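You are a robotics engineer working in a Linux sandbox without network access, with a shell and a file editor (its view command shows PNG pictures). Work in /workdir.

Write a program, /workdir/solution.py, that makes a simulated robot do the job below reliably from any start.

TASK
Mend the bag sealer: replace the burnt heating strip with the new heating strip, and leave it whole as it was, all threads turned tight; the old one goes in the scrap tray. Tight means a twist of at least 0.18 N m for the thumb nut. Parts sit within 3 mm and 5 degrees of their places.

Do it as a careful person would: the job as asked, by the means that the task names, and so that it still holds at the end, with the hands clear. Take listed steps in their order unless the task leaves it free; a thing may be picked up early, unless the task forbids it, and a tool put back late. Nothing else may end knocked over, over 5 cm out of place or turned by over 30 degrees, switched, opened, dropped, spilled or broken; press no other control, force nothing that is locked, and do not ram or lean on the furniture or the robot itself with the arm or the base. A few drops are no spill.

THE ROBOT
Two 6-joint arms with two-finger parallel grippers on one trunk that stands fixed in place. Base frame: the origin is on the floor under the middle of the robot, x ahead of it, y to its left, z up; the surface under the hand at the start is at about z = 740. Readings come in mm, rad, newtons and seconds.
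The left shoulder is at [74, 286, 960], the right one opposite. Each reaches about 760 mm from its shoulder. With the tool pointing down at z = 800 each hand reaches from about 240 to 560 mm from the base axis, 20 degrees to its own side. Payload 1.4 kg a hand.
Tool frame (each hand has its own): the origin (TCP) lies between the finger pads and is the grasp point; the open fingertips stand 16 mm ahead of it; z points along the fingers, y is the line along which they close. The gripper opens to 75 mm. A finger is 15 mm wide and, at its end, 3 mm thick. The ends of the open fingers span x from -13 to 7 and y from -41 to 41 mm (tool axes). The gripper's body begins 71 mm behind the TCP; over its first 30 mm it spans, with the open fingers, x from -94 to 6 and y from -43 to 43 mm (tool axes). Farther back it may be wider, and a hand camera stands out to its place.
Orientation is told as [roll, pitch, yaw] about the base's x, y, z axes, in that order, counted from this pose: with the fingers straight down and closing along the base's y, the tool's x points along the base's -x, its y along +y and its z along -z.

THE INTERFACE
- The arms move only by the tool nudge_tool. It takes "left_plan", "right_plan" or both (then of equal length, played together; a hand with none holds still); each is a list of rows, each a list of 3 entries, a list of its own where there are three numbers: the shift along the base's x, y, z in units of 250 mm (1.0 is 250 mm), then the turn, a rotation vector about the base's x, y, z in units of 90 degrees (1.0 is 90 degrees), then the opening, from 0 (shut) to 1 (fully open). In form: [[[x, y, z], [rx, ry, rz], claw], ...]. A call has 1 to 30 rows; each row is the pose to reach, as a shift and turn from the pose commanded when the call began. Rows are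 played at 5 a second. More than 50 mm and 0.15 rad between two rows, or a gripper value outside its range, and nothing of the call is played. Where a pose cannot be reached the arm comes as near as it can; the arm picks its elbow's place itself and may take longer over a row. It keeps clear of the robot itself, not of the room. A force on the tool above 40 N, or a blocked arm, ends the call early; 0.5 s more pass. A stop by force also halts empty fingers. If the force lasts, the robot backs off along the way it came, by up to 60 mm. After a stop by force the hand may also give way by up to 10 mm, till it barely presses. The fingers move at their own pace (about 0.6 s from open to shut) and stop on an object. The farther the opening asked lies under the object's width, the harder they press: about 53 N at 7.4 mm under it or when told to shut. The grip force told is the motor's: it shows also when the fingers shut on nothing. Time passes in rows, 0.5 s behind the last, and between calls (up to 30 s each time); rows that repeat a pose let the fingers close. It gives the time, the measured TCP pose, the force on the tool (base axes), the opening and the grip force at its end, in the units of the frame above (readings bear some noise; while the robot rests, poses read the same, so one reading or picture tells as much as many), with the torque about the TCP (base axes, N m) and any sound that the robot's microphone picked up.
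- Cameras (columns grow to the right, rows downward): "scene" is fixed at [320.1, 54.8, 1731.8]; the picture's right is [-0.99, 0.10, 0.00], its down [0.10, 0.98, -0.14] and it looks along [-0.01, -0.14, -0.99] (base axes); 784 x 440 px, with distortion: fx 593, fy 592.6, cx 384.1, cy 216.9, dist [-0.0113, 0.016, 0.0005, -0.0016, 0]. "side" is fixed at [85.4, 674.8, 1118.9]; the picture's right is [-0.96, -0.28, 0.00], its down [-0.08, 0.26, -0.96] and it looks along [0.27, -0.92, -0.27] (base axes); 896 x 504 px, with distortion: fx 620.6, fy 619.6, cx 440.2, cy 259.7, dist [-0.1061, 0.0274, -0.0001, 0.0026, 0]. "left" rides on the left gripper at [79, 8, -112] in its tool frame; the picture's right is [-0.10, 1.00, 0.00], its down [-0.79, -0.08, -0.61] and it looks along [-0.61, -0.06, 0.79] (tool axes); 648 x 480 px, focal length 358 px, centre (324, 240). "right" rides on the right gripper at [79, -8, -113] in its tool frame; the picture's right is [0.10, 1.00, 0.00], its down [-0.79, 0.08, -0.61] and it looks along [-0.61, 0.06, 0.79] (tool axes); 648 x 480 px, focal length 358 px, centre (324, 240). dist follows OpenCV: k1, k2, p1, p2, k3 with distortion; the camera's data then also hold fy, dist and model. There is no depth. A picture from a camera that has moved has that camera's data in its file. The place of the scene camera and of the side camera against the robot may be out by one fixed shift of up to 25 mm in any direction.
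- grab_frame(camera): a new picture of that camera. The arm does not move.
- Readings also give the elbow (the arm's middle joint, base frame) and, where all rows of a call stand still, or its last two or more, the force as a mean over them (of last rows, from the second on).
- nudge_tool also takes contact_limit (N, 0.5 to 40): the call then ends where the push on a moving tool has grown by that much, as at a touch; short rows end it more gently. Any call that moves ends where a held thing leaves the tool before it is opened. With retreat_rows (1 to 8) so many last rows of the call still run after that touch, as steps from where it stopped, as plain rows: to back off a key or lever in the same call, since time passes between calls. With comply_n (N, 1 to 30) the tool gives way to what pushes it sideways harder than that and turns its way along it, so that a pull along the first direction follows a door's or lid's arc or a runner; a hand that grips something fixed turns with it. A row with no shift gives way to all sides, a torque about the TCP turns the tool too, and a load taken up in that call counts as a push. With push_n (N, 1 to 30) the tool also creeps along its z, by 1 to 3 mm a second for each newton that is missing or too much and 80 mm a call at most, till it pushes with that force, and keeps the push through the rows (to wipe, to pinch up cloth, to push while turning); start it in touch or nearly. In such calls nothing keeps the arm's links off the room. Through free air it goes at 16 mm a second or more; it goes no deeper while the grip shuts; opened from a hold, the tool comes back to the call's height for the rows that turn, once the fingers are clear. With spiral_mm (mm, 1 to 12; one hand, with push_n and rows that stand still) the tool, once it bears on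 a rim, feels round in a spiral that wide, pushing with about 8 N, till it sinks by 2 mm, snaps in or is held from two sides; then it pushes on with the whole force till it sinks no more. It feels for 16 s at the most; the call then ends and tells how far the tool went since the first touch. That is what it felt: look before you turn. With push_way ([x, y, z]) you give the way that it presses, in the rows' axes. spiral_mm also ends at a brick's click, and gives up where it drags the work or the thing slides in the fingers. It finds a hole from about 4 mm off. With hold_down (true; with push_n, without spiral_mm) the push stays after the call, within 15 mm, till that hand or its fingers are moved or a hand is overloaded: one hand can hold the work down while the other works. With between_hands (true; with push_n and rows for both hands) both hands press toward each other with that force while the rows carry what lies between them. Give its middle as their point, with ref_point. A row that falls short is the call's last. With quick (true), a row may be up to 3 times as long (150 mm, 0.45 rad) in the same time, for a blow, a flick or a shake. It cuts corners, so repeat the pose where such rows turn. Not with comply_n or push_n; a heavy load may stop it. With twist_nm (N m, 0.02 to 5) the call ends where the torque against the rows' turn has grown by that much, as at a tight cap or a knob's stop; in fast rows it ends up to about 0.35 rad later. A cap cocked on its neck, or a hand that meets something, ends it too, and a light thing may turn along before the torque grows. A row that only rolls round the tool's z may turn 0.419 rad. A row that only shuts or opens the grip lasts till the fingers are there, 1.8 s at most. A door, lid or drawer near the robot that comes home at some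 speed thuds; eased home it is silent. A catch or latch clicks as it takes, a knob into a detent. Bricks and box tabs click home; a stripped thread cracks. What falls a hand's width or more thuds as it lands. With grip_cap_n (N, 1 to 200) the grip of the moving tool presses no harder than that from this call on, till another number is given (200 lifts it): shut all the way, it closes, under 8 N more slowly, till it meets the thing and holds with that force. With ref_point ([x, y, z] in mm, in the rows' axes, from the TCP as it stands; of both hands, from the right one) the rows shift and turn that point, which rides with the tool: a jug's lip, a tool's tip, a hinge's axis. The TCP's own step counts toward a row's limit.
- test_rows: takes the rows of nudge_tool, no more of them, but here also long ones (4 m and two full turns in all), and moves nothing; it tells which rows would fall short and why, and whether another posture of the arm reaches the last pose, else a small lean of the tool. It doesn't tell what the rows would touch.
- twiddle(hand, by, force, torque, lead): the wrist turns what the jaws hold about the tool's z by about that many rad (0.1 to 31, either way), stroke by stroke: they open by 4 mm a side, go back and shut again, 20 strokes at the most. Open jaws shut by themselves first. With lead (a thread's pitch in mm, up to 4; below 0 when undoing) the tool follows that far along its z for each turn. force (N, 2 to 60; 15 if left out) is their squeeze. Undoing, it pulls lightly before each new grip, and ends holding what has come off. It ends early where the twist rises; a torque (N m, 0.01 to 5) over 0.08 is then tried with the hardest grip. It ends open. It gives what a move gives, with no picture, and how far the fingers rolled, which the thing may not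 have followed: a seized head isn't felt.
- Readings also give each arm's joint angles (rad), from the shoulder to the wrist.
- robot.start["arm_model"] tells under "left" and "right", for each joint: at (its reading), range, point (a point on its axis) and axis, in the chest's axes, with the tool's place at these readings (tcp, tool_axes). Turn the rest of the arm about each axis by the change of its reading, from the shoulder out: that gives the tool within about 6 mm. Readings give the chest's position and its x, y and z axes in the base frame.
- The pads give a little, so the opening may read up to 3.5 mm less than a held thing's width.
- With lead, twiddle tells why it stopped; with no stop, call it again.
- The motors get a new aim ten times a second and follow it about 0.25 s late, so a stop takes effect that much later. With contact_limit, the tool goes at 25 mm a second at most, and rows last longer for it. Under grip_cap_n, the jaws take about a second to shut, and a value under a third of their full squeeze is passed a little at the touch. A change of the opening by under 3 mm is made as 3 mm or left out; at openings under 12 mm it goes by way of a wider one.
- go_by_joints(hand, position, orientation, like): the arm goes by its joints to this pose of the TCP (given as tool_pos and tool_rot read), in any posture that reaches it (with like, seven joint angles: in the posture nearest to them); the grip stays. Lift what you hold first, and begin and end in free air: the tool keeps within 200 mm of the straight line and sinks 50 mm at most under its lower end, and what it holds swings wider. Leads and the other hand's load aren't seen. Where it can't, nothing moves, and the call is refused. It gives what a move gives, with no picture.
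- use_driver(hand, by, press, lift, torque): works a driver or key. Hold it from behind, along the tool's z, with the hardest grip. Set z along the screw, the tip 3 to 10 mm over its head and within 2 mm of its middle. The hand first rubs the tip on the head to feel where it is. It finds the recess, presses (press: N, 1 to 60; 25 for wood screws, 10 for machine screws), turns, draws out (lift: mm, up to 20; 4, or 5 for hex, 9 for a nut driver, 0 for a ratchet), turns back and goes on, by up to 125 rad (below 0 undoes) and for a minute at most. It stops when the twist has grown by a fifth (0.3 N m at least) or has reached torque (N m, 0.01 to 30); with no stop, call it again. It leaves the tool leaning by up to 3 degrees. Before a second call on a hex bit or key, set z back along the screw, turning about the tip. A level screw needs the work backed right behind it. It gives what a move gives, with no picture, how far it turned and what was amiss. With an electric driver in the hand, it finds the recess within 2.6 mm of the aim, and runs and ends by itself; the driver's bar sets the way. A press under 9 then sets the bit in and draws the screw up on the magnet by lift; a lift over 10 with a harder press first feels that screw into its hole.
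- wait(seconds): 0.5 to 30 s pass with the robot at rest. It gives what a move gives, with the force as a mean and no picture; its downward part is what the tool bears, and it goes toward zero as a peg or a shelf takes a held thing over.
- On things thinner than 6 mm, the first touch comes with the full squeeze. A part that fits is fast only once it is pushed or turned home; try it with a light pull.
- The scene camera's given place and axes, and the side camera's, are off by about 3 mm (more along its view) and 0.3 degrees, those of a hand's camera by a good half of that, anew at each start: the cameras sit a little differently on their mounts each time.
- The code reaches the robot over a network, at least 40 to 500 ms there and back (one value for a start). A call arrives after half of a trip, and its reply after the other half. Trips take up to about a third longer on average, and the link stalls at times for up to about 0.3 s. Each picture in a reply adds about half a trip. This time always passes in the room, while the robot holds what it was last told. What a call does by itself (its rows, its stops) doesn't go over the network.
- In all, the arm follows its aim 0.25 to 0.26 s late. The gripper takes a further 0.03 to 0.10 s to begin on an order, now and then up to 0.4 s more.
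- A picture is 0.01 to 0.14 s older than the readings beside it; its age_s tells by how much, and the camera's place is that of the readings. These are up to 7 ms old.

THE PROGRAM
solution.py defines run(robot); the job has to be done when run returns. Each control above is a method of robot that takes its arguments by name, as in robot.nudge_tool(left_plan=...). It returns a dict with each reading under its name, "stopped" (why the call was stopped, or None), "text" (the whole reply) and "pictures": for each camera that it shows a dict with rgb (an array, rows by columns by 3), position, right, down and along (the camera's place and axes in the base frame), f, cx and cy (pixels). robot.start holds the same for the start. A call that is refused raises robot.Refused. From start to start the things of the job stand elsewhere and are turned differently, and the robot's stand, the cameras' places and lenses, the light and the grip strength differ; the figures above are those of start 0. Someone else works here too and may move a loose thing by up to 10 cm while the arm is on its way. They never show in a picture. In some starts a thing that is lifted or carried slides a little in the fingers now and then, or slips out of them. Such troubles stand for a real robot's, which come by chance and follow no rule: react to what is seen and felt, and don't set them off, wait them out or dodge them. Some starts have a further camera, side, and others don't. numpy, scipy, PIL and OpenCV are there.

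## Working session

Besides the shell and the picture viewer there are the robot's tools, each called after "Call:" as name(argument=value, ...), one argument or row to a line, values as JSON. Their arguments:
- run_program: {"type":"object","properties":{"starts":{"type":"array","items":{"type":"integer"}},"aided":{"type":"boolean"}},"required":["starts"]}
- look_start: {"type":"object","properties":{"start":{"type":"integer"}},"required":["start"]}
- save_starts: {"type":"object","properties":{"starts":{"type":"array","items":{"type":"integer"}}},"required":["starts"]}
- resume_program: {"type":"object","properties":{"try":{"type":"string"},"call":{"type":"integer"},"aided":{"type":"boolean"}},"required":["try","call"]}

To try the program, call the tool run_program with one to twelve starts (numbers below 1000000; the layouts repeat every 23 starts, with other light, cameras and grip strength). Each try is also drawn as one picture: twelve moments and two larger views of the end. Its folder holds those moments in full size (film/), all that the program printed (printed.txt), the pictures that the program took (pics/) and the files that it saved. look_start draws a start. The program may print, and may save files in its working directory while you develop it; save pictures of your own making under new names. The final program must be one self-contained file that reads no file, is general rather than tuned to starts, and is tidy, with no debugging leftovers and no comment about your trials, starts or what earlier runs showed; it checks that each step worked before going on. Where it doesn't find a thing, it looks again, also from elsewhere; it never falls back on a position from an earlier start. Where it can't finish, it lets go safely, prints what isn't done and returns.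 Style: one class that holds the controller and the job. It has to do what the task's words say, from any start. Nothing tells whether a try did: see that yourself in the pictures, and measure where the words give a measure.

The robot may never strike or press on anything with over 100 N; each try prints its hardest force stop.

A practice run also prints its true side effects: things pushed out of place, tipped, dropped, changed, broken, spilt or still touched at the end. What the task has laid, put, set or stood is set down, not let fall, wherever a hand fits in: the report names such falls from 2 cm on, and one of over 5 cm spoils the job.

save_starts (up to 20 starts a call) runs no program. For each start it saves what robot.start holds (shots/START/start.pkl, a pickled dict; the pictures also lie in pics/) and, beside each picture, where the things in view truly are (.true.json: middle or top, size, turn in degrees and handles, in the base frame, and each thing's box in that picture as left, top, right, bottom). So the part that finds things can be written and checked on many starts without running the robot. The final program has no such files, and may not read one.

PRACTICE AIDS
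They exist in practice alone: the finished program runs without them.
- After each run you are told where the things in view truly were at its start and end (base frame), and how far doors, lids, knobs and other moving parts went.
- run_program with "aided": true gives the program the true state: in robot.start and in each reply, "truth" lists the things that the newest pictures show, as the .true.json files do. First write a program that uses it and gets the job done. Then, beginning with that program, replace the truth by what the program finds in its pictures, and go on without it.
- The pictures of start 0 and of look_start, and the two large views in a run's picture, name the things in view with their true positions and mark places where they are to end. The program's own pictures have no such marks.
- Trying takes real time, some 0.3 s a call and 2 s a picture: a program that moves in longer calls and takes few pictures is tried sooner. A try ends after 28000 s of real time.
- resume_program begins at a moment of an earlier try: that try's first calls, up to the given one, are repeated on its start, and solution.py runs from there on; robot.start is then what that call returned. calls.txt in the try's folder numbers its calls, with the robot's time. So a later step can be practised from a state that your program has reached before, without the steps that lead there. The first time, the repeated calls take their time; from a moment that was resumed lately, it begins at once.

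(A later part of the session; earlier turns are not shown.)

```bash
cd /workdir && sed -n 1,400p src/c_job.py
```

```text
# ---------------------------------------------------------------- the job

def part(title, kind, model, half, depth, seat, catch, grips):
    """What is known of a part.

    half: half its length and width; depth: its height; seat: its place on the sealer;
    catch: how high over its seat it is when a stud begins to enter it.
    """
    is_nut = kind == "nut"
    xs = np.linspace(half[1] - half[0], half[0] - half[1], 1 if is_nut else 12)
    return SimpleNamespace(
        title=title, model=model, pattern=PATTERNS[kind], round=is_nut, half=half, depth=depth, seat=frame(seat),
        catch=catch, grips=grips, opening=37 if is_nut else min(2 * half[1] + 11, 32),
        hole=np.array([0 if is_nut else -STUD_X, 0, -depth / 2]), balls=np.array([(x, 0, -depth / 2, half[1]) for x in xs]),
        hull=box((-half[0], half[0]), (-half[1], half[1]), (-depth, 0)))


def bar_grips(depth):
    """Ways to hold a bar near its hole at -x, the best first. Only level ones can set it on the studs."""
    ways = [(lean, 0) for lean in (0, 10, -10, 20, 30)] + [(0, side * tilt) for tilt in (10, 15, 20, 24) for side in (1, -1)]
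    return [hand_pose((40 - STUD_X, 0, 2 - depth + 0.12 * abs(tilt)), 0, lean, tilt) for lean, tilt in ways]


def hinged(hole, tilt, yaw):
    """The turn of a part about its hole that lifts its far end and swings it sideways."""
    return frame(hole, turn([0, 0, yaw]) @ turn([0, -tilt, 0])) @ frame(-hole)


def lead(angle):
    return PITCH * angle / (2 * np.pi)


NUT_GRIPS = [hand_pose((0, 0, 5 * np.sin(lean * DEG) - 10), 0, lean) for lean in (15, 10, 20, 25, 5, 30, 0, 35)]
PARTS = dict(
    old=part("burnt strip", "old", old_strip_model, (118, 7), 9, (0, 0, 9), 22, bar_grips(9)),
    new=part("new strip", "new", new_strip_model, (118, 7), 9, (0, 0, 9), 22, bar_grips(9)),
    cover=part("strip cover", "cover", cover_model, (123, 12), 11, (0, 0, 12), 13.5, bar_grips(11)),
    rear=part("rear nut", "nut", nut_model, (13, 13), 14, (-STUD_X, 0, 26), 10, NUT_GRIPS),
    front=part("front nut", "nut", nut_model, (13, 13), 14, (STUD_X, 0, 26), 10, NUT_GRIPS))
NUTS = ("front", "rear")
HOME = {"left": hand_pose((230, 400, 975), 0.4), "right": hand_pose((235, -340, 975), 0)}
HOVER, OVER_STUDS = 28.0, 42.0
SINK = 10.0                  # how far a hole is sent down over the top of its stud
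TIGHT = 0.33                 # N m; well over the twist asked, since friction blurs the reading
TRAYS = ("spares", "scrap")
TRAY_WALLS = [((-160, y - 2, -4), (160, y + 2, 12)) for y in (-53, 53)] + [((x - 2, -55, -4), (x + 2, 55, 12)) for x in (-158, 158)]


class Setback(Exception):
    """A step went wrong and can be tried again."""


class Mender:
    """The controller and the job."""

    def __init__(self, robot):
        self.robot, self.state = robot, robot.start
        self.opening = dict(left=75.0, right=75.0)
        self.sent = {hand: self.reading(hand) for hand in SIDE}    # the reading that the last command stands for
        self.camera = {hand: inv(self.reading(hand)) @ make_view(robot.start["pictures"][hand]).pose for hand in SIDE}
        self.mount = {hand: np.zeros(3) for hand in SIDE}    # how far each hand's camera sits from its given place
        self.shift = np.zeros(3)                             # the same for the scene camera
        # Each arm's joint offsets, then the sealer's x, y and yaw, with their covariance.
        self.belief = np.zeros(15)
        self.doubt = np.diag(np.r_[np.tile([1.2, 1.5, 1.8, 2.5, 1.5, 3.0], 2) * DEG, 25, 25, DEG] ** 2)
        self.lying = {}                                      # poses of the trays and of the loose parts
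        self.fitted = {"old": 0.0, "cover": 0.0, "rear": 0.0, "front": 0.0}    # each one's height over its seat
        self.tight = set()                                   # the nuts that have been put back and tightened
        self.held = None
        self.reserved = {}                                   # spots kept free for bars that are still on the sealer
        self.overviews = []
        self.surveyed = False
        self.tries = 0                                       # how often the present step has gone wrong

    # ------------------------------------------------------------ where the hands and the things are

    def reading(self, hand):
        return frame(self.state[f"{hand}_tool_pos"], Rotation.from_euler("xyz", self.state[f"{hand}_tool_rot"]).as_matrix() @ DOWN)

    def bent(self, hand, reading, belief=None):
        first = 0 if hand == "left" else 6
        return bend(hand, reading, (self.belief if belief is None else belief)[first:first + 6])

    def tool(self, hand):
        reading = self.reading(hand)
        return self.bent(hand, reading) @ reading

    def aim(self, hand):
        return self.bent(hand, self.sent[hand]) @ self.sent[hand]

    def as_read(self, hand, pose):
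        return inv(self.bent(hand, inv(self.bent(hand, pose)) @ pose)) @ pose

    def sealer(self, belief=None):
        x, y, yaw = (self.belief if belief is None else belief)[12:]
        return flat((x, y, TABLE + RAIL), yaw)

    def place_of(self, name):
        return raised(self.sealer() @ PARTS[name].seat, self.fitted[name]) if name in self.fitted else self.lying[name]

    def sealer_blocks(self):
        sealer = self.sealer()
        return [(sealer, (-188, -43, -RAIL), (132, 43, -2)), (sealer, (-110, 0, -65), (60, 54, -25)),
                (sealer, (-194, -32, 0), (-152, 32, 50)),
                (sealer @ frame((-172, 0, 37), turn([0, 40 * DEG, 0])), (-340, -26, -24), (0, 26, 26))]

    def blocks(self, but=(), studs=False):
        """What stands in the way, the table first, apart from the parts named."""
        parts = [name for name in [*self.fitted, *self.lying] if name in PARTS and name not in but]
        return ([(np.eye(4), (0, -900, 0), (1000, 900, TABLE - 2))] + self.sealer_blocks()
                + [(self.place_of(name), PARTS[name].hull[0], PARTS[name].hull[-1]) for name in parts]
                + [(self.lying[tray], low, high) for tray in TRAYS if tray in self.lying for low, high in TRAY_WALLS]
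                + [(self.sealer(), (x - 3, -3, 0), (x + 3, 3, STUD_TOP)) for x in (-STUD_X, STUD_X) if studs])

    def room(self, hand, pose, opening, blocks):
        """How far the arm keeps from the things at a pose; below 0 also where it can't get."""
        ease = linkage(hand, pose)[2]
        if ease < -25:
            return ease
        reading = self.as_read(hand, pose)
        ease = min(linkage(hand, reading)[2], gap(arm_balls(hand, reading, opening)[:-4], BODY))
        return ease if ease < 0 else gap(arm_balls(hand, pose, opening), blocks)

    # ------------------------------------------------------------ moving

    def play(self, hand, poses, openings=None, touching=False, **options):
        """Take a hand through poses, five a second. Returns why the robot stopped, if it did.

        What the hand falls short in free air is made up for from the next move on: wholly after a
        long move, where it is sag, and in part after a short one, where it is mostly friction.
        """
        openings = np.broadcast_to(self.opening[hand] if openings is None else openings, len(poses))
        self.opening[hand] = float(openings[-1])
        for first in range(0, len(poses), 22):
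            sent, aims = self.sent[hand], [self.as_read(hand, pose) for pose in poses[first:first + 22]]
            steps = [step_to(sent, aim) for aim in aims]
            rows = [[(step[:3] / 250).tolist(), (step[3:] / (90 * DEG)).tolist(), float(opening) / 75]
                    for step, opening in zip(steps, openings[first:])]
            try:
                self.state = self.robot.nudge_tool(**{f"{hand}_plan": rows}, **options)
            except self.robot.Refused as refusal:
                raise Setback(f"the {hand} arm refused a move: {refusal}") from refusal
            share = np.r_[np.full(3, min(1, 0.4 + np.linalg.norm(steps[-1][:3]) / 120)), 1, 1, 1]
            share = 1 if self.state["stopped"] else 0 if touching else share
            self.sent[hand] = stepped(aims[-1], share * step_to(aims[-1], self.reading(hand)))
            if self.state["stopped"]:
                break
        self.check_grip()
        return self.state["stopped"]

    def check_grip(self):
        if self.held and self.state[f"{self.held.hand}_grip_width"] < 2 * PARTS[self.held.name].half[1] - 6.5:
            name, self.held = self.held.name, None
            raise Setback(f"the {PARTS[name].title} slipped out of the fingers")

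    def go(self, hand, pose, opening=None, step=35.0, **options):
        return self.play(hand, between(self.aim(hand), pose, step) + [pose], opening, **options)

    def off(self, hand, pose):
        """From the fingertips to where they would be at a pose."""
        return at(pose, TIP) - at(self.tool(hand), TIP)

    def settle(self, hand, pose, within, opening=None, step=12.0):
        for _ in range(4):
            self.go(hand, pose, opening, step)
            if np.linalg.norm(self.off(hand, pose)[:2]) < within:
                break

    def set_fingers(self, hand, opening):
        self.play(hand, [self.aim(hand)] * 3, opening, True)

    def aloft(self, hand, pose):
        """The pose lifted over the sealer, and drawn in as far as the arm needs for that."""
        pose = raised(pose, max(0, TABLE + RAIL + 65 - at(pose, TIP)[2]))
        inward = np.array([60, 300 * SIDE[hand], pose[2, 3]]) - pose[:3, 3]
        ways = [frame(inward * k / np.linalg.norm(inward)) @ pose for k in range(0, 120, 10)]
        return next((way for way in ways if linkage(hand, self.as_read(hand, way))[2] > 0), pose)

    def route(self, hand, start, goal, opening, held):
        """The shortest way through free air that has room, as poses, or None."""
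        blocks = self.blocks([held.name] if held else [], True)

        def room(pose):
            least = self.room(hand, pose, opening, blocks)
            if held:
                balls = PARTS[held.name].balls.copy()
                balls[:, :3] = at(pose @ held.pose, balls[:, :3])
                least = min(least, gap(balls, blocks + BODY) + 4)
            return least

        hubs = [hand_pose((x, y * SIDE[hand], 930), yaw) for x, y in ((310, 150), (300, 300), (330, 0))
                for yaw in (-0.5 * SIDE[hand], yaw_of(goal) + np.pi)]
        up, over = self.aloft(hand, start), self.aloft(hand, goal)
        needed, best = max(0, min(14, room(start) - 2, room(goal) - 2)), (min(0, room(start) - 2), None)
        for stops in [[goal], [up, goal], [over, goal], [up, over, goal]] + [[up, hub, over, goal] for hub in hubs]:
            legs = list(zip([start] + stops, stops))
            least = min(room(pose) for leg in legs for pose in between(*leg, 15))
            best = max(best, (least, [pose for leg in legs for pose in between(*leg)] + [goal]), key=lambda entry: entry[0])
            if least >= needed:
                break
        return best[1]

    def travel(self, hand, goal, opening=None):
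        other = "left" if hand == "right" else "right"
        if goal is not HOME[hand] and np.linalg.norm(self.off(other, HOME[other])) > 30:
            self.travel(other, HOME[other])
        if opening and opening < self.opening[hand] - 10:
            self.set_fingers(hand, opening)
        held = self.held if self.held and self.held.hand == hand else None
        width = 2 * PARTS[held.name].half[1] if held else max(self.opening[hand], opening or 0)
        poses = self.route(hand, self.aim(hand), goal, width, held)
        if not poses:
            raise Setback(f"no free way for the {hand} hand")
        if self.play(hand, poses, opening) or np.linalg.norm(self.off(hand, goal)) > 20:
            raise Setback(f"the {hand} arm was stopped on its way")

    def lower(self, hand, pose):
        """Go down to a pose, pressing with a few newtons at most. Returns how far above it the hand came to rest."""
        extra = 0
        for _ in range(3):
            self.go(hand, raised(pose, -extra), step=4.0, touching=True, contact_limit=15)
            above = -self.off(hand, pose)[2]
            if above < 1.8 or extra >= 8:
                break
            extra = min(8, extra + above)
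        return above

    # ------------------------------------------------------------ seeing

    def look(self, hand):
        view = make_view(self.robot.grab_frame(camera=hand)["pictures"][hand])
        view.hand, view.reading = hand, view.pose @ inv(self.camera[hand])
        self.aim_view(view)
        view.blind |= shade(view, [at(view.tool, hull) for hull in finger_hulls(self.state[f"{hand}_grip_width"])], 3)
        return view

    def aim_view(self, view):
        view.tool = self.bent(view.hand, view.reading) @ view.reading
        view.pose = view.tool @ frame(self.mount[view.hand]) @ self.camera[view.hand]

    def find_mount(self, hand):
        """Measure how the hand's camera sits, by where it sees the open fingertips."""
        view = make_view(self.robot.grab_frame(camera=hand)["pictures"][hand])
        view.pose = self.camera[hand]
        found = locate(view, finger_model(self.state[f"{hand}_grip_width"]), np.eye(4), (2, 2, 2, 0.01, 0.01, 0.01), span=4)
        if found.share > 0.3:
            self.mount[hand] = -found.pose[:3, 3]

    def sealer_edges(self):
        bar = next((name for name in ("cover", "new", "old") if name in self.fitted), None)
        return sealer_model(bar, {end: 26 + self.fitted[name] if name in self.fitted else None
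                                  for end, name in ((-1, "rear"), (1, "front"))})

    def see_sealer(self, view, span=8):
        """Find the sealer in a hand's view and learn the arm's offsets from it. Returns its pose as that view has it."""
        guess, hand = self.sealer(), view.hand
        about = np.array([np.clip(at(inv(guess), view.tool[:3, 3])[0], -STUD_X, STUD_X), 0, 0])
        found = locate(view, self.sealer_edges(), guess, (15, 15, 6, 3, 3, 4), about, span, span // 5)
        if found.share < 0.6:
            if span < 30:
                return self.see_sealer(view, 32)
            raise Setback("the sealer isn't where it was")
        as_read = inv(self.bent(hand, view.reading)) @ found.pose

        def miss(belief):
            seen = self.bent(hand, view.reading, belief) @ as_read
            return twist(frame(-about) @ inv(self.sealer(belief)) @ seen @ frame(about))

        now = miss(self.belief)
        slopes = np.column_stack([(miss(self.belief + 1e-5 * e) - now) / 1e-5 for e in np.eye(15)])
        noise = found.doubt + np.diag(np.r_[0.6, 0.6, 0.8, np.full(3, 0.25 * DEG)] ** 2)
        self.doubt += np.diag(np.r_[np.full(12, 0.03 * DEG), 0.2, 0.2, 0.05 * DEG] ** 2)
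        if now @ np.linalg.solve(slopes @ self.doubt @ slopes.T + noise, now) > 30:
            self.doubt[12:, 12:] += np.diag([20, 20, 5 * DEG]) ** 2
        gain = self.doubt @ slopes.T @ np.linalg.inv(slopes @ self.doubt @ slopes.T + noise)
        self.belief -= gain @ now
        self.doubt -= gain @ slopes @ self.doubt
        self.aim_view(view)
        return self.bent(hand, view.reading) @ as_read

    def see_part(self, view, name, guess):
        """Find a part that lies near the guess, by the end that is under the hand."""
        thing = PARTS[name]
        about = (0, 0, 0) if thing.round else (-90, 0, 0)
        for span in (8, 30):
            found = locate(view, thing.model, guess, (15, 15, 2.5, 0.6, 0.6, 0.01 if thing.round else 5),
                           about, span, 0 if thing.round else span // 4)
            if found.share > 0.6:
                return found.pose
        raise Setback(f"the {thing.title} isn't where it was")

    def see_held(self, view):
        """Measure how the part sits in the fingers, and hide it from what else is sought in the view.

        It is taken to sit about as it was grasped, unless a pose further from that fits clearly better.
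        Tells whether it was found.
        """
        held, thing = self.held, PARTS[self.held.name]
        guess, about = view.tool @ held.grasped, at(inv(held.grasped), TIP)
        priors = ([(1.5, 0.6, 1, 1, 1.5, 0.01), (6, 0.8, 5, 2, 15, 0.01)] if thing.round else
                  [(3, 0.5, 1.5, 1.5, 1.2, 0.3), (15, 0.6, 4, 2, 10, 0.6)])
        found, slid = (locate(view, thing.model, guess, spread, about, 2 * spread[0]) for spread in priors)
        if slid.share > max(found.share + 0.1, 0.55):
            found, held.grasped = slid, inv(view.tool) @ slid.pose
        if found.share > 0.45:
            held.pose = inv(view.tool) @ found.pose
        view.blind |= shade(view, [at(view.tool @ held.pose, drum(0, 13, (-14, 0)) if thing.round else thing.hull)])
        return found.share > 0.45

    def look_at(self, end, height=45, swing=0, inward=0):
        """A view of the sealer's front or rear end, by the hand on that side."""
        hand, nut = "left" if end == "front" else "right", at(self.sealer(), PARTS[end].seat[:3, 3])
        yaw = np.arctan2(nut[1] - 300 * SIDE[hand], nut[0] - 60)
        for back in range(inward, 200, 10):
            way = hand_pose(nut + height * UP - back * turn([0, 0, yaw])[:, 0], yaw - swing * DEG * SIDE[hand], 15)
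            if self.room(hand, way, 75, self.blocks()) > 15:
                self.travel(hand, way, 75)
                return self.look(hand)
        raise Setback(f"the sealer's {end} end is out of reach")

    def go_home(self):
        for hand in SIDE:
            if np.linalg.norm(self.off(hand, HOME[hand])) > 30:
                self.travel(hand, HOME[hand])

    def look_down(self):
        """The scene camera's view, with the arms and what they hold marked as hidden."""
        view = make_view(self.robot.grab_frame(camera="scene")["pictures"]["scene"])
        view.pose[:3, 3] += self.shift
        for hand in SIDE:
            view.blind |= shade(view, [ball[:3] + box(*[(-ball[3], ball[3])] * 3) for ball in arm_balls(hand, self.tool(hand), 75)])
        if self.held:
            view.blind |= shade(view, [at(self.tool(self.held.hand) @ self.held.pose, PARTS[self.held.name].hull)])
        return view

    def other_views(self, moving):
        """Further views of the table: the scene camera's again and, if they may move, the hands' from above it."""
        yield self.look_down()
        for hand in SIDE if moving else ():
            for x, y in ((290, 250), (290, 80), (430, 250), (430, 80), (400, -80)):
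                station = hand_pose((x, y * SIDE[hand], 930), np.arctan2((y - 300) * SIDE[hand], x - 60), 20)
                if self.room(hand, station, 75, self.blocks()) > 25:
                    self.travel(hand, station, 75)
                    yield self.look(hand)

    def spot_sealer(self, view):
        """The sealer's pose in a view of the table, or None."""
        for place in search(view, PATTERNS["sealer"], TABLE + RAIL, (450, -100), (200, 280), np.arange(0, 360, 4) * DEG):
            found = locate(view, self.sealer_edges(), place, (10, 10, 12, 0.3, 0.3, 3), span=10, swing=3)
            if found.share > 0.4:
                return found.pose
        return None

    def spot_tray(self, view, name):
        """A tray's pose in a view of the table, or None."""
        places = search(view, PATTERNS[name], TABLE + 12, (370, 0), (230, 420), np.arange(0, 180, 2) * DEG)
        return raised(places[0], -8) if places else None

    def tray_moved(self, name):
        """Whether a tray's colour shows beside the place where it was."""
        tray = self.lying[name]
        places, maps, seen = top_view(self.look_down(), TABLE + 10, tray[:2, 3], 300, 5)
        beyond = (abs(at(inv(tray), places)[..., :2]) - (160, 55)).max(-1)
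        return (maps[PATTERNS[name].zones[0][0]] * seen)[(beyond > 12) & (beyond < 110)].sum() * 5 ** 2 > 1000

    def floor_at(self, point):
        """The height of what a loose part lies on there."""
        trays = [self.lying[name] for name in TRAYS if name in self.lying]
        return TABLE + 4 * any(np.all(abs(at(inv(tray), point)[:2]) < (160, 55)) for tray in trays)

    def spot_part(self, view, name, last):
        """A loose part's pose in a view of the table, or None; of several like it, the one where it was last."""
        thing, view = PARTS[name], SimpleNamespace(**vars(view))
        view.blind = view.blind | shade(view, [at(pose, box(*zip(low, high))) for pose, low, high in self.sealer_blocks()]
                                        + [at(self.lying[other], PARTS[other].hull) for other in self.lying if other in PARTS], 0)
        places = search(view, thing.pattern, TABLE + 2 + thing.depth, (380, -30), (230, 430),
                        [0] if thing.round else np.arange(0, 180, 2) * DEG)
        tries = [locate(view, thing.model, raised(place, self.floor_at(place[:3, 3]) - TABLE - 2),
                        (5, 5, 0.5, 0.1, 0.1, 2), span=6, swing=0 if thing.round else 2) for place in places]
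        best = max(tries, default=None, key=lambda found: found.share + (
            0.3 if last is not None and np.linalg.norm(found.pose[:3, 3] - last[:3, 3]) < 20 else 0))
        return level(best.pose, (0, 0, 0)) if best and best.share > 0.35 else None

    def seek(self, title, spot, moving=True):
        """A thing's pose, from the first view in which that function spots it."""
        for view in chain(self.overviews, self.other_views(moving)):
            pose = spot(view)
            if pose is not None:
                return pose
        raise Setback(f"the {title} isn't to be seen")

    def look_over(self):
        """With both hands out of the way, take each camera's view of the table. Returns the sealer's pose there."""
        self.go_home()
        self.overviews = [self.look_down()] + [self.look(hand) for hand in SIDE]
        return self.seek("sealer", self.spot_sealer, False)

    def find_things(self):
```

```bash
cd /workdir && sed -n 400,810p src/c_job.py
```

```text
    def find_things(self):
        """Find the trays and the parts on the table anew, and the sealer if it has moved."""
        seen = self.look_over()
        change = np.r_[seen[:2, 3], wrap(yaw_of(seen) - self.belief[14])] - np.r_[self.belief[12:14], 0]
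        if np.hypot(*change[:2]) > 8 or abs(change[2]) > 2.5 * DEG:
            self.belief[12:] += change
            self.doubt[12:, 12:] += np.diag([5, 5, DEG]) ** 2
        for name in TRAYS:
            self.lying[name] = self.seek(f"{name} tray", lambda view: self.spot_tray(view, name))
        for name, thing in PARTS.items():
            if name not in self.fitted and not (name in self.lying and self.lying[name][2, 3] > TABLE + RAIL):
                last = self.lying.pop(name, None)
                self.lying[name] = self.seek(thing.title, lambda view: self.spot_part(view, name, last))

    def survey(self):
        """Find the things, and learn how the cameras and the arms are off."""
        for hand in SIDE:
            self.play(hand, between(self.tool(hand), HOME[hand]) + [HOME[hand]], 75)
            self.find_mount(hand)
        seen = self.look_over()
        self.belief[12:] = *seen[:2, 3], yaw_of(seen)
        for end in NUTS:
            self.see_sealer(self.look_at(end, 70, 0, 30), 32)
            self.see_sealer(self.look_at(end, 45, 35), 32)
        self.shift += self.sealer()[:3, 3] - self.look_over()[:3, 3]
        self.find_things()
        self.surveyed = True

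    # ------------------------------------------------------------ planning

    def hover(self, name, pose):
        """How high a part has to be over that pose to be carried freely."""
        return OVER_STUDS if pose[2, 3] > TABLE + RAIL and not PARTS[name].round else HOVER

    def way_to_hold(self, hand, name, pose, grip):
        """Of the equal turns of a part at that pose, one in which the hand can hold it with that grip, or None."""
        thing, blocks = PARTS[name], self.blocks(PARTS if pose[2, 3] > TABLE + RAIL else [name])
        ways = [pose @ flat((0, 0, 0), np.pi * k) for k in (0, 1)]
        if thing.round:
            yaw = np.arctan2(pose[1, 3] - 300 * SIDE[hand], pose[0, 3] - 60)
            ways = [flat(pose[:3, 3], yaw + k * DEG) for k in (0, 25, -25, 50, -50, 75, -75)]
        return next((way for way in ways if all(self.room(hand, raised(way @ grip, height), thing.opening + wider, blocks[1:]) > 1.5
                                                for height, wider in ((0, 0), (self.hover(name, pose), 8)))), None)

    def holds(self, name, poses, grips):
        """Each (hand, grip, pose) by which a part can be held at one of the poses."""
        first = self.tries // 2 % len(grips)
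        for grip in grips[first:] + grips[:first]:
            for hand in ("right", "left"):
                way = next((way for way in (self.way_to_hold(hand, name, pose, grip) for pose in poses) if way is not None), None)
                if way is not None:
                    yield SimpleNamespace(hand=hand, grip=grip, pose=way)

    def free_spots(self, name, near):
        """Places on the table or in the spares tray where a part can lie with room around it, the nearest first."""
        thing = PARTS[name]
        tops = [top_view(view, TABLE, (390, -50), (240, 480), 5) for view in self.overviews]
        places = tops[0][0]
        bare = np.any([(maps["table"] + maps["green"] > 0.5) & seen for _, maps, seen in tops], axis=0) & (places[..., 0] < 565)
        clear = cv2.distanceTransform(cv2.morphologyEx(bare.astype(np.uint8), cv2.MORPH_CLOSE, np.ones((3, 3), np.uint8)), cv2.DIST_L2, 3) * 5
        yaws = [0] if thing.round else yaw_of(self.sealer()) + np.arange(-90, 90, 15) * DEG
        points = places[::3, ::3][clear[::3, ::3] > 20] + thing.depth * UP
        poses = np.repeat([flat((0, 0, 0), yaw) for yaw in yaws], len(points), axis=0)
        poses[:, :3, 3] = np.tile(points, (len(yaws), 1))
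        balls = np.tile(thing.balls, (len(poses), 1, 1))
        balls[..., :3] = thing.balls[:, :3] @ poses[:, :3, :3].transpose(0, 2, 1) + poses[:, None, :3, 3]
        cells = (balls[..., 1::-1] - places[0, 0, 1::-1]) / 5
        taken = {other: pose for other, pose in self.reserved.items() if other in self.fitted} | self.lying
        barred = [(self.sealer(), (-460, -50, -RAIL), (-150, 50, 0)), (self.lying["scrap"], (-160, -55, -4), (160, 55, 12))] + [
            (pose, PARTS[other].hull[0] - 10, PARTS[other].hull[-1] + 10) for other, pose in taken.items() if other in PARTS and other != name]
        free = np.minimum(gap(balls, self.blocks([name])[1:] + barred + BODY), sample(clear, cells).min(1) - thing.half[1])
        cost = np.linalg.norm(poses[:, :2, 3] - near[:2, 3], axis=1) - 5 * np.minimum(free, 35) - 60 * abs(poses[:, :3, 0] @ near[:3, 0])
        return (raised(poses[i], self.floor_at(poses[i, :3, 3]) - TABLE) for i in np.argsort(cost) if free[i] > 12)

    def way_to_park(self, name, takes, then=None):
        """A free spot and the one of the ways to take the part that can put it there.

        then: ways to hold it, one of which must be able to take it from that spot.
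        """
        def within_reach(spot, hold):
            return all(self.way_to_hold(hold.hand, name, frame(shift) @ spot, hold.grip) is not None
                       for shift in box((-6, 6), (-6, 6), (0,)))

        for take in takes:
            start = raised(take.pose @ take.grip, self.hover(name, take.pose))
            held = SimpleNamespace(name=name, pose=inv(take.grip))
            for spot in self.free_spots(name, take.pose):
                way = self.way_to_hold(take.hand, name, spot, take.grip)
                if (way is not None and self.room(take.hand, raised(way @ take.grip, 60), 32, self.blocks()) > 20
                        and any(within_reach(spot, hold) for hold in then or [take])
                        and self.route(take.hand, start, raised(way @ take.grip, HOVER), 24, held)):
                    return take, way
        raise Setback(f"no place to put the {PARTS[name].title} down")

    def ways_to_goal(self, name):
        """The ways to hold a bar where it is to end: the burnt strip in the scrap tray, the others on the sealer."""
        if name == "old":
            spots = [self.lying["scrap"] @ flat((x, y, 9), yaw * DEG)
                     for x, y, yaw in ((0, 0, 0), (0, 20, 0), (0, -20, 0), (0, 0, 10), (0, 0, -10), (20, 20, 0), (20, -20, 0), (-20, 20, 0), (-20, -20, 0))]
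            return list(self.holds(name, spots, PARTS[name].grips[:5]))
        return list(self.holds(name, [self.sealer() @ PARTS[name].seat], PARTS[name].grips[:3]))

    def way_to_take(self, name, ends):
        """The first of the given ways to hold a part that can take it from where it is, and its pose then; or None."""
        ways = ((end, self.way_to_hold(end.hand, name, self.place_of(name), end.grip)) for end in ends)
        return next(((end, way) for end, way in ways if way is not None), None)

    def way_to_move(self, name, then):
        return self.way_to_park(name, self.holds(name, [self.place_of(name)], PARTS[name].grips), then)

    def reserve_spots(self):
        """Keep spots for the cover and, if it has to change hands, the burnt strip: few places suit them."""
        self.reserved = {}
        for name in ("old", "cover"):
            if name in self.fitted and (name == "cover" or not self.way_to_take(name, self.ways_to_goal(name))):
                with suppress(Setback):
                    self.reserved[name] = self.way_to_move(name, self.ways_to_goal(name))[1]

    def plan_turning(self, name):
        """The hand, the grip and the range of yaws with which a nut is best turned on its stud."""
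        seat, blocks, best = self.sealer() @ PARTS[name].seat, self.blocks(PARTS), None
        for hand in SIDE:
            ahead = np.arctan2(seat[1, 3] - 300 * SIDE[hand], seat[0, 3] - 60)
            for rank, grip in enumerate(NUT_GRIPS):
                def fits(yaw, heights):
                    return all(self.room(hand, raised(flat(seat[:3, 3], yaw) @ grip, height), 37, blocks) > 6 for height in heights)

                if not fits(ahead, (0, HOVER + THREAD)):
                    continue
                low, high = (ahead + side * 5 * DEG * next(k for k in range(17) if k == 16 or not fits(ahead + side * (k + 1) * 5 * DEG, (2, 10 + 5 * side)))
                             for side in (-1, 1))
                score = min(high - low, 2.4) - 0.1 * rank - 0.05 * np.hypot(*(seat[:2, 3] - (60, 300 * SIDE[hand]))) / 100
                if high - low > 0.6 and (not best or score > best.score):
                    spare = max(0, high - low - 2.4) / 2
                    best = SimpleNamespace(hand=hand, grip=grip, low=low + spare, high=high - spare, score=score,
                                           pose=flat(seat[:3, 3], ahead))
        if not best:
            raise Setback(f"no hand can turn the {PARTS[name].title}")
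        return best

    # ------------------------------------------------------------ taking and putting

    def approach(self, name, take):
        """Bring the open fingers around a part, looking first. Returns the part's pose as the hand has it."""
        thing, hand, pose = PARTS[name], take.hand, take.pose
        for _ in range(3):
            self.travel(hand, raised(pose @ take.grip, HOVER), thing.opening + 8)
            view = self.look(hand)
            if name in self.fitted:
                seen = raised(self.see_sealer(view) @ thing.seat, self.fitted[name])
            else:
                del self.lying[name]
                seen = self.see_part(view, name, pose)
            turned = 0 if thing.round else wrap(2 * (yaw_of(seen) - yaw_of(pose))) / 2
            before, pose = pose, frame(seen[:3, 3], turn([0, 0, turned]) @ pose[:3, :3])
            if name not in self.fitted:
                self.lying[name] = pose
            if np.linalg.norm(at(pose @ take.grip, TIP) - at(before @ take.grip, TIP)) < 7 and abs(turned) < 4 * DEG:
                break
        if not thing.round:
            tip = at(pose @ take.grip, TIP)
            pose = raised(pose, at(inv(pose), tip)[2] - at(inv(seen), tip)[2])
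        self.settle(hand, raised(pose @ take.grip, thing.depth + 5), 1.8, thing.opening)
        if self.lower(hand, pose @ take.grip) > 3:
            raise Setback(f"the fingers don't get around the {thing.title}")
        return pose

    def grasp(self, name, hand, pose):
        """Shut the fingers on a part that lies between them at that pose."""
        self.set_fingers(hand, 0)
        if not -5 < self.state[f"{hand}_grip_width"] - 2 * PARTS[name].half[1] < 2.5:
            raise Setback(f"the fingers missed the {PARTS[name].title}")
        self.hold(name, hand, pose)

    def hold(self, name, hand, pose):
        """Note that the shut fingers hold a part that was at that pose, and have drawn it to their middle."""
        held = inv(self.tool(hand)) @ pose
        if not PARTS[name].round:
            held = frame((0, 0, 0), turn([0, 0, wrap(np.pi - yaw_of(held))])) @ held
        held[1, 3] -= at(held, at(inv(held), TIP) * (0 if PARTS[name].round else (1, 0, 1)))[1]
        self.held = SimpleNamespace(name=name, hand=hand, pose=held, grasped=held)

    def lift(self):
        """Lift the held part clear of where it lay."""
        hand, name = self.held.hand, self.held.name
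        self.lying[name] = self.place_of(name)
        self.fitted.pop(name, None)
        self.go(hand, raised(self.tool(hand), self.hover(name, self.lying[name])), step=4.0)
        del self.lying[name]

    def put(self, pose, tray=None):
        """Set the held part down at a pose; in a tray, only if that is still there."""
        hand, name = self.held.hand, self.held.name
        self.travel(hand, raised(pose @ inv(self.held.pose), HOVER))
        if tray and self.tray_moved(tray):
            raise Setback(f"the {tray} tray has moved")
        self.see_held(self.look(hand))
        goal = pose @ inv(self.held.pose)
        self.go(hand, raised(goal, 14), step=12.0)
        if self.lower(hand, raised(goal, -1)) > 7 + 2 * self.tries:
            raise Setback(f"something is under the {PARTS[name].title}")
        self.lying[name] = pose
        self.let_go(hand, PARTS[name].opening)

    def let_go(self, hand, opening):
        """Ease the hand, open it and raise it."""
        self.held = None
        self.play(hand, [self.tool(hand)] * 2, None, True)
        self.set_fingers(hand, opening)
        self.go(hand, raised(self.tool(hand), HOVER), step=10.0)

    def fetch(self, name, ends):
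        """Take a part in one of the given ways to hold it at its goal; if need be, by way of a free spot.

        Returns that way.
        """
        if ends and not self.way_to_take(name, ends):
            self.park(name, ends)
        if not self.way_to_take(name, ends):
            raise Setback(f"no hand can bring the {PARTS[name].title} to its place")
        end, way = self.way_to_take(name, ends)
        self.grasp(name, end.hand, self.approach(name, SimpleNamespace(hand=end.hand, grip=end.grip, pose=way)))
        self.lift()
        return end

    def park(self, name, then):
        """Move a part to a free spot from which one of those ways to hold it can take it."""
        take, spot = self.way_to_move(name, then)
        self.grasp(name, take.hand, self.approach(name, take))
        self.lift()
        self.put(spot)

    # ------------------------------------------------------------ nuts

    def swing(self, plan, point, yaw, opening, pace=0.22, **options):
        """Set the fingers, then turn the hand about a nut's axis to a yaw, by so many radians a row."""
        middle = (plan.low + plan.high) / 2
        now = middle + wrap(yaw_of(self.aim(plan.hand) @ inv(plan.grip)) - middle)
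        yaws = np.linspace(now, yaw, int(abs(yaw - now) / pace) + 2)[1:]
        poses = [self.aim(plan.hand)] + [flat(point, each) @ plan.grip for each in [*yaws, yaw]]
        stopped = self.play(plan.hand, poses, opening, opening < 26, quick=pace > 0.14, **options)
        if opening < 26 and self.state[f"{plan.hand}_grip_width"] < 21:
            raise Setback("the fingers missed the nut")
        return stopped

    def comes_off(self, hand):
        """Pull lightly at the gripped nut, and tell whether it has left its stud."""
        before, aim = self.tool(hand), self.aim(hand)
        for pull, rise in ((10, 2.5), (18, 9)):
            self.go(hand, raised(aim, pull), step=2.5, touching=True)
            if -self.off(hand, before)[2] < rise:
                self.go(hand, aim, step=4.0, touching=True)
                return False
        return True

    def unscrew(self, name):
        """Turn a nut off its stud and put it on the table."""
        plan = self.plan_turning(name)
        hand, thing = plan.hand, PARTS[name]
        self.reserve_spots()
        _, spot = self.way_to_park(name, [plan])
        point = self.approach(name, plan)[:3, 3]
        for _ in range(60):
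            self.swing(plan, point, plan.low, thing.opening)
            rise = min(lead(plan.high - plan.low), THREAD - self.fitted[name])
            self.fitted[name] += rise
            point = point + rise * UP
            self.swing(plan, point, plan.high, 17)
            before = self.tool(hand)
            if self.fitted[name] > THREAD - 0.4 and self.comes_off(hand):
                self.hold(name, hand, self.tool(hand) @ inv(before) @ flat(point, plan.high))
                del self.fitted[name]
                self.go(hand, raised(plan.pose @ plan.grip, HOVER + THREAD))
                return self.put(spot)
        raise Setback(f"the {thing.title} doesn't come off")

    def start_nut(self, name, plan):
        """Set the held nut on its stud and turn it till the thread holds it. Returns the middle of its seat."""
        hand, goal = plan.hand, plan.pose
        self.travel(hand, raised(goal, HOVER) @ inv(self.held.pose))
        for _ in range(4):
            goal = self.onto_stud(self.sight(goal), 0)
            turning = SimpleNamespace(**{**vars(plan), "grip": inv(self.held.pose)})
            for yaw in (plan.high, plan.low):
                self.swing(turning, goal[:3, 3] + UP, yaw, 0)
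            if not self.comes_off(hand):
                self.held, self.fitted[name] = None, THREAD - lead(plan.high - plan.low)
                return goal[:3, 3]
        raise Setback(f"the thread doesn't take the {PARTS[name].title}")

    def moment(self, hand):
        return self.state[f"{hand}_moment"][2]

    def takes_twist(self, plan, point, twist):
        """Turn the nut on in small steps, and tell whether the reading of its twist comes up to that much."""
        self.swing(plan, point, plan.high, PARTS["front"].opening)
        for yaw in np.arange(plan.high, plan.low, -4 * DEG)[1:16]:
            self.swing(plan, point, yaw, 17)
            L('   step', self.moment(plan.hand), step_to(self.tool(plan.hand), self.aim(plan.hand))[5] / DEG, self.state[f"{plan.hand}_finger_force"])
            if self.moment(plan.hand) > twist:
                return True
        return False

    def screw_on(self, name):
        """Put a nut back and turn it tight."""
        plan, thing = self.plan_turning(name), PARTS[name]
        if name in self.fitted:
            seat = self.approach(name, plan)[:3, 3] - self.fitted[name] * UP
        else:
            self.fetch(name, [plan])
            seat = self.start_nut(name, plan)
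        idle, twist = [], TIGHT
        for _ in range(80):
            self.swing(plan, seat + self.fitted[name] * UP, plan.high, thing.opening)
            self.fitted[name] = max(0.0, self.fitted[name] - lead(plan.high - plan.low))
            point = seat + self.fitted[name] * UP
            stopped = self.swing(plan, point, plan.low, 17, twist_nm=0.2)
            L('   stroke', self.fitted[name], stopped, self.moment(plan.hand), step_to(self.tool(plan.hand), self.aim(plan.hand))[5] / DEG, self.state[f"{plan.hand}_finger_force"])
            friction = max(0.0, np.median(idle)) if len(idle) > 2 else 0.05
            if not stopped and self.moment(plan.hand) < friction + 0.2:
                idle.append(self.moment(plan.hand))
            elif self.takes_twist(plan, point, friction + twist):
                self.let_go(plan.hand, thing.opening)
                self.tight.add(name)
                return
            elif not self.fitted[name]:
                twist = max(0.24, twist - 0.04)
        raise Setback(f"the {thing.title} doesn't get tight")

    # ------------------------------------------------------------ onto the studs

    def sight(self, goal):
        """Look at the held part and the sealer together. Returns the goal on the sealer as the hand has it."""
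        thing, view = PARTS[self.held.name], self.look(self.held.hand)
        if not self.see_held(view):
            raise Setback(f"the {thing.title} sits askew in the fingers")
        seat = self.see_sealer(view) @ thing.seat
        yaw = yaw_of(goal) + (0 if thing.round else wrap(2 * (yaw_of(seat) - yaw_of(goal))) / 2)
        return level(seat @ flat((0, 0, 0), yaw - yaw_of(seat)), thing.hole)

    def held_off(self, goal):
        """From the held part to a goal: the shift of its near hole, and the turn."""
        pose, hole = self.tool(self.held.hand) @ self.held.pose, PARTS[self.held.name].hole
        return at(goal, hole) - at(pose, hole), wrap(yaw_of(goal) - yaw_of(pose))

    def over(self, goal, height, tilt=0.0, yaw=0.0):
        """The held part's pose with its near hole that high over a goal, and its far end lifted and turned."""
        return raised(goal, height) @ hinged(PARTS[self.held.name].hole, tilt, yaw)

    def carry(self, poses, **options):
        """Take the held part through poses."""
        hand, poses = self.held.hand, [pose @ inv(self.held.pose) for pose in poses]
        return self.play(hand, between(self.aim(hand), poses[0], 5.0) + poses[1:] + poses[-1:], **options)

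    def onto_stud(self, goal, tilt):
        """Bring the held part's near hole down over its stud. Returns the goal, seen anew."""
        thing = PARTS[self.held.name]
        for attempt in range(5):
            for _ in range(4):
                self.carry([self.over(goal, thing.catch + 4, tilt)])
                goal = self.sight(goal)
                L('   above', *self.held_off(goal))
                if np.linalg.norm(self.held_off(goal)[0][:2]) < 1.0:
                    break
            for radius, first in ((0.8, 0), (2.5 + 0.5 * attempt, 8)):
                self.carry([frame(radius * (k < 16) * np.array([np.cos(k), np.sin(k), 0]))
                            @ self.over(goal, thing.catch - min(k - 3, SINK), tilt) for k in range(first, 17)], touching=True)
                goal = self.sight(goal)
                off = self.held_off(goal)[0]
                L('   down', radius, off)
                if -off[2] < thing.catch - (1.5 if thing.round else 4) and np.linalg.norm(off[:2]) < 2.2:
                    return goal
        raise Setback(f"the {thing.title} doesn't go onto its stud")

    def check_seat(self, name, view, pose):
        """See that a bar lies flat at that pose on both studs; if it doesn't, note where it is."""
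        thing = PARTS[name]
        seat = self.see_sealer(view) @ thing.seat
        seat = seat @ flat((0, 0, 0), np.pi * (seat[:3, 0] @ pose[:3, 0] < 0))
        found = max((locate(view, thing.model, seat @ hinged(thing.hole, tilt, 0), (1, 1, 1, 0.5, 2, 3), thing.hole, 2, 4)
                     for tilt in (0, thing.catch / 2 / STUD_X)), key=lambda found: found.share)
        off = at(inv(seat) @ found.pose, (STUD_X, 0, 0)) - (STUD_X, 0, 0)
        L('   seated', found.share, off)
        if found.share < 0.55 or abs(off[1]) > 2.5 or off[2] > 0.4 * thing.catch:
            self.lying[name] = found.pose
            raise Setback(f"the {thing.title} isn't down on both studs")

    def install(self, name):
        """Put a bar onto the studs: the near hole first, then, once it is in line, the far one."""
        thing, tilt = PARTS[name], 5 * DEG
        end = self.fetch(name, self.ways_to_goal(name))
        self.travel(end.hand, raised(end.pose, OVER_STUDS) @ inv(self.held.pose))
        goal, height, trim = self.onto_stud(self.sight(end.pose), tilt), thing.catch - SINK, 0.0
        for _ in range(6):
            astray = self.held_off(goal)[1]
            L('   astray', astray / DEG, trim / DEG)
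            if abs(astray) < 0.2 * DEG:
                break
            trim += 0.8 * astray
            self.carry([self.over(goal, height, tilt, trim)], touching=True)
            goal = self.sight(goal)
        self.carry([self.over(goal, height, each, trim) for each in np.linspace(tilt, -1.5 * DEG, 9)]
                   + [self.over(goal, height, -1.5 * DEG, 1.5 * DEG * np.sin(k * np.pi / 6)) for k in range(1, 13)], touching=True)
        goal = self.sight(goal)
        L('   both', tw(inv(goal) @ self.tool(end.hand) @ self.held.pose))
        self.carry([self.over(goal, each, -0.5 * DEG) for each in np.linspace(height, -3, 5)], touching=True)
        self.lying[name] = goal
        self.let_go(end.hand, thing.opening)
        self.check_seat(name, self.look_at("front" if goal[:3, 0] @ self.sealer()[:3, 0] > 0 else "rear"), goal)
        del self.lying[name]
        self.fitted[name] = 0.0
```

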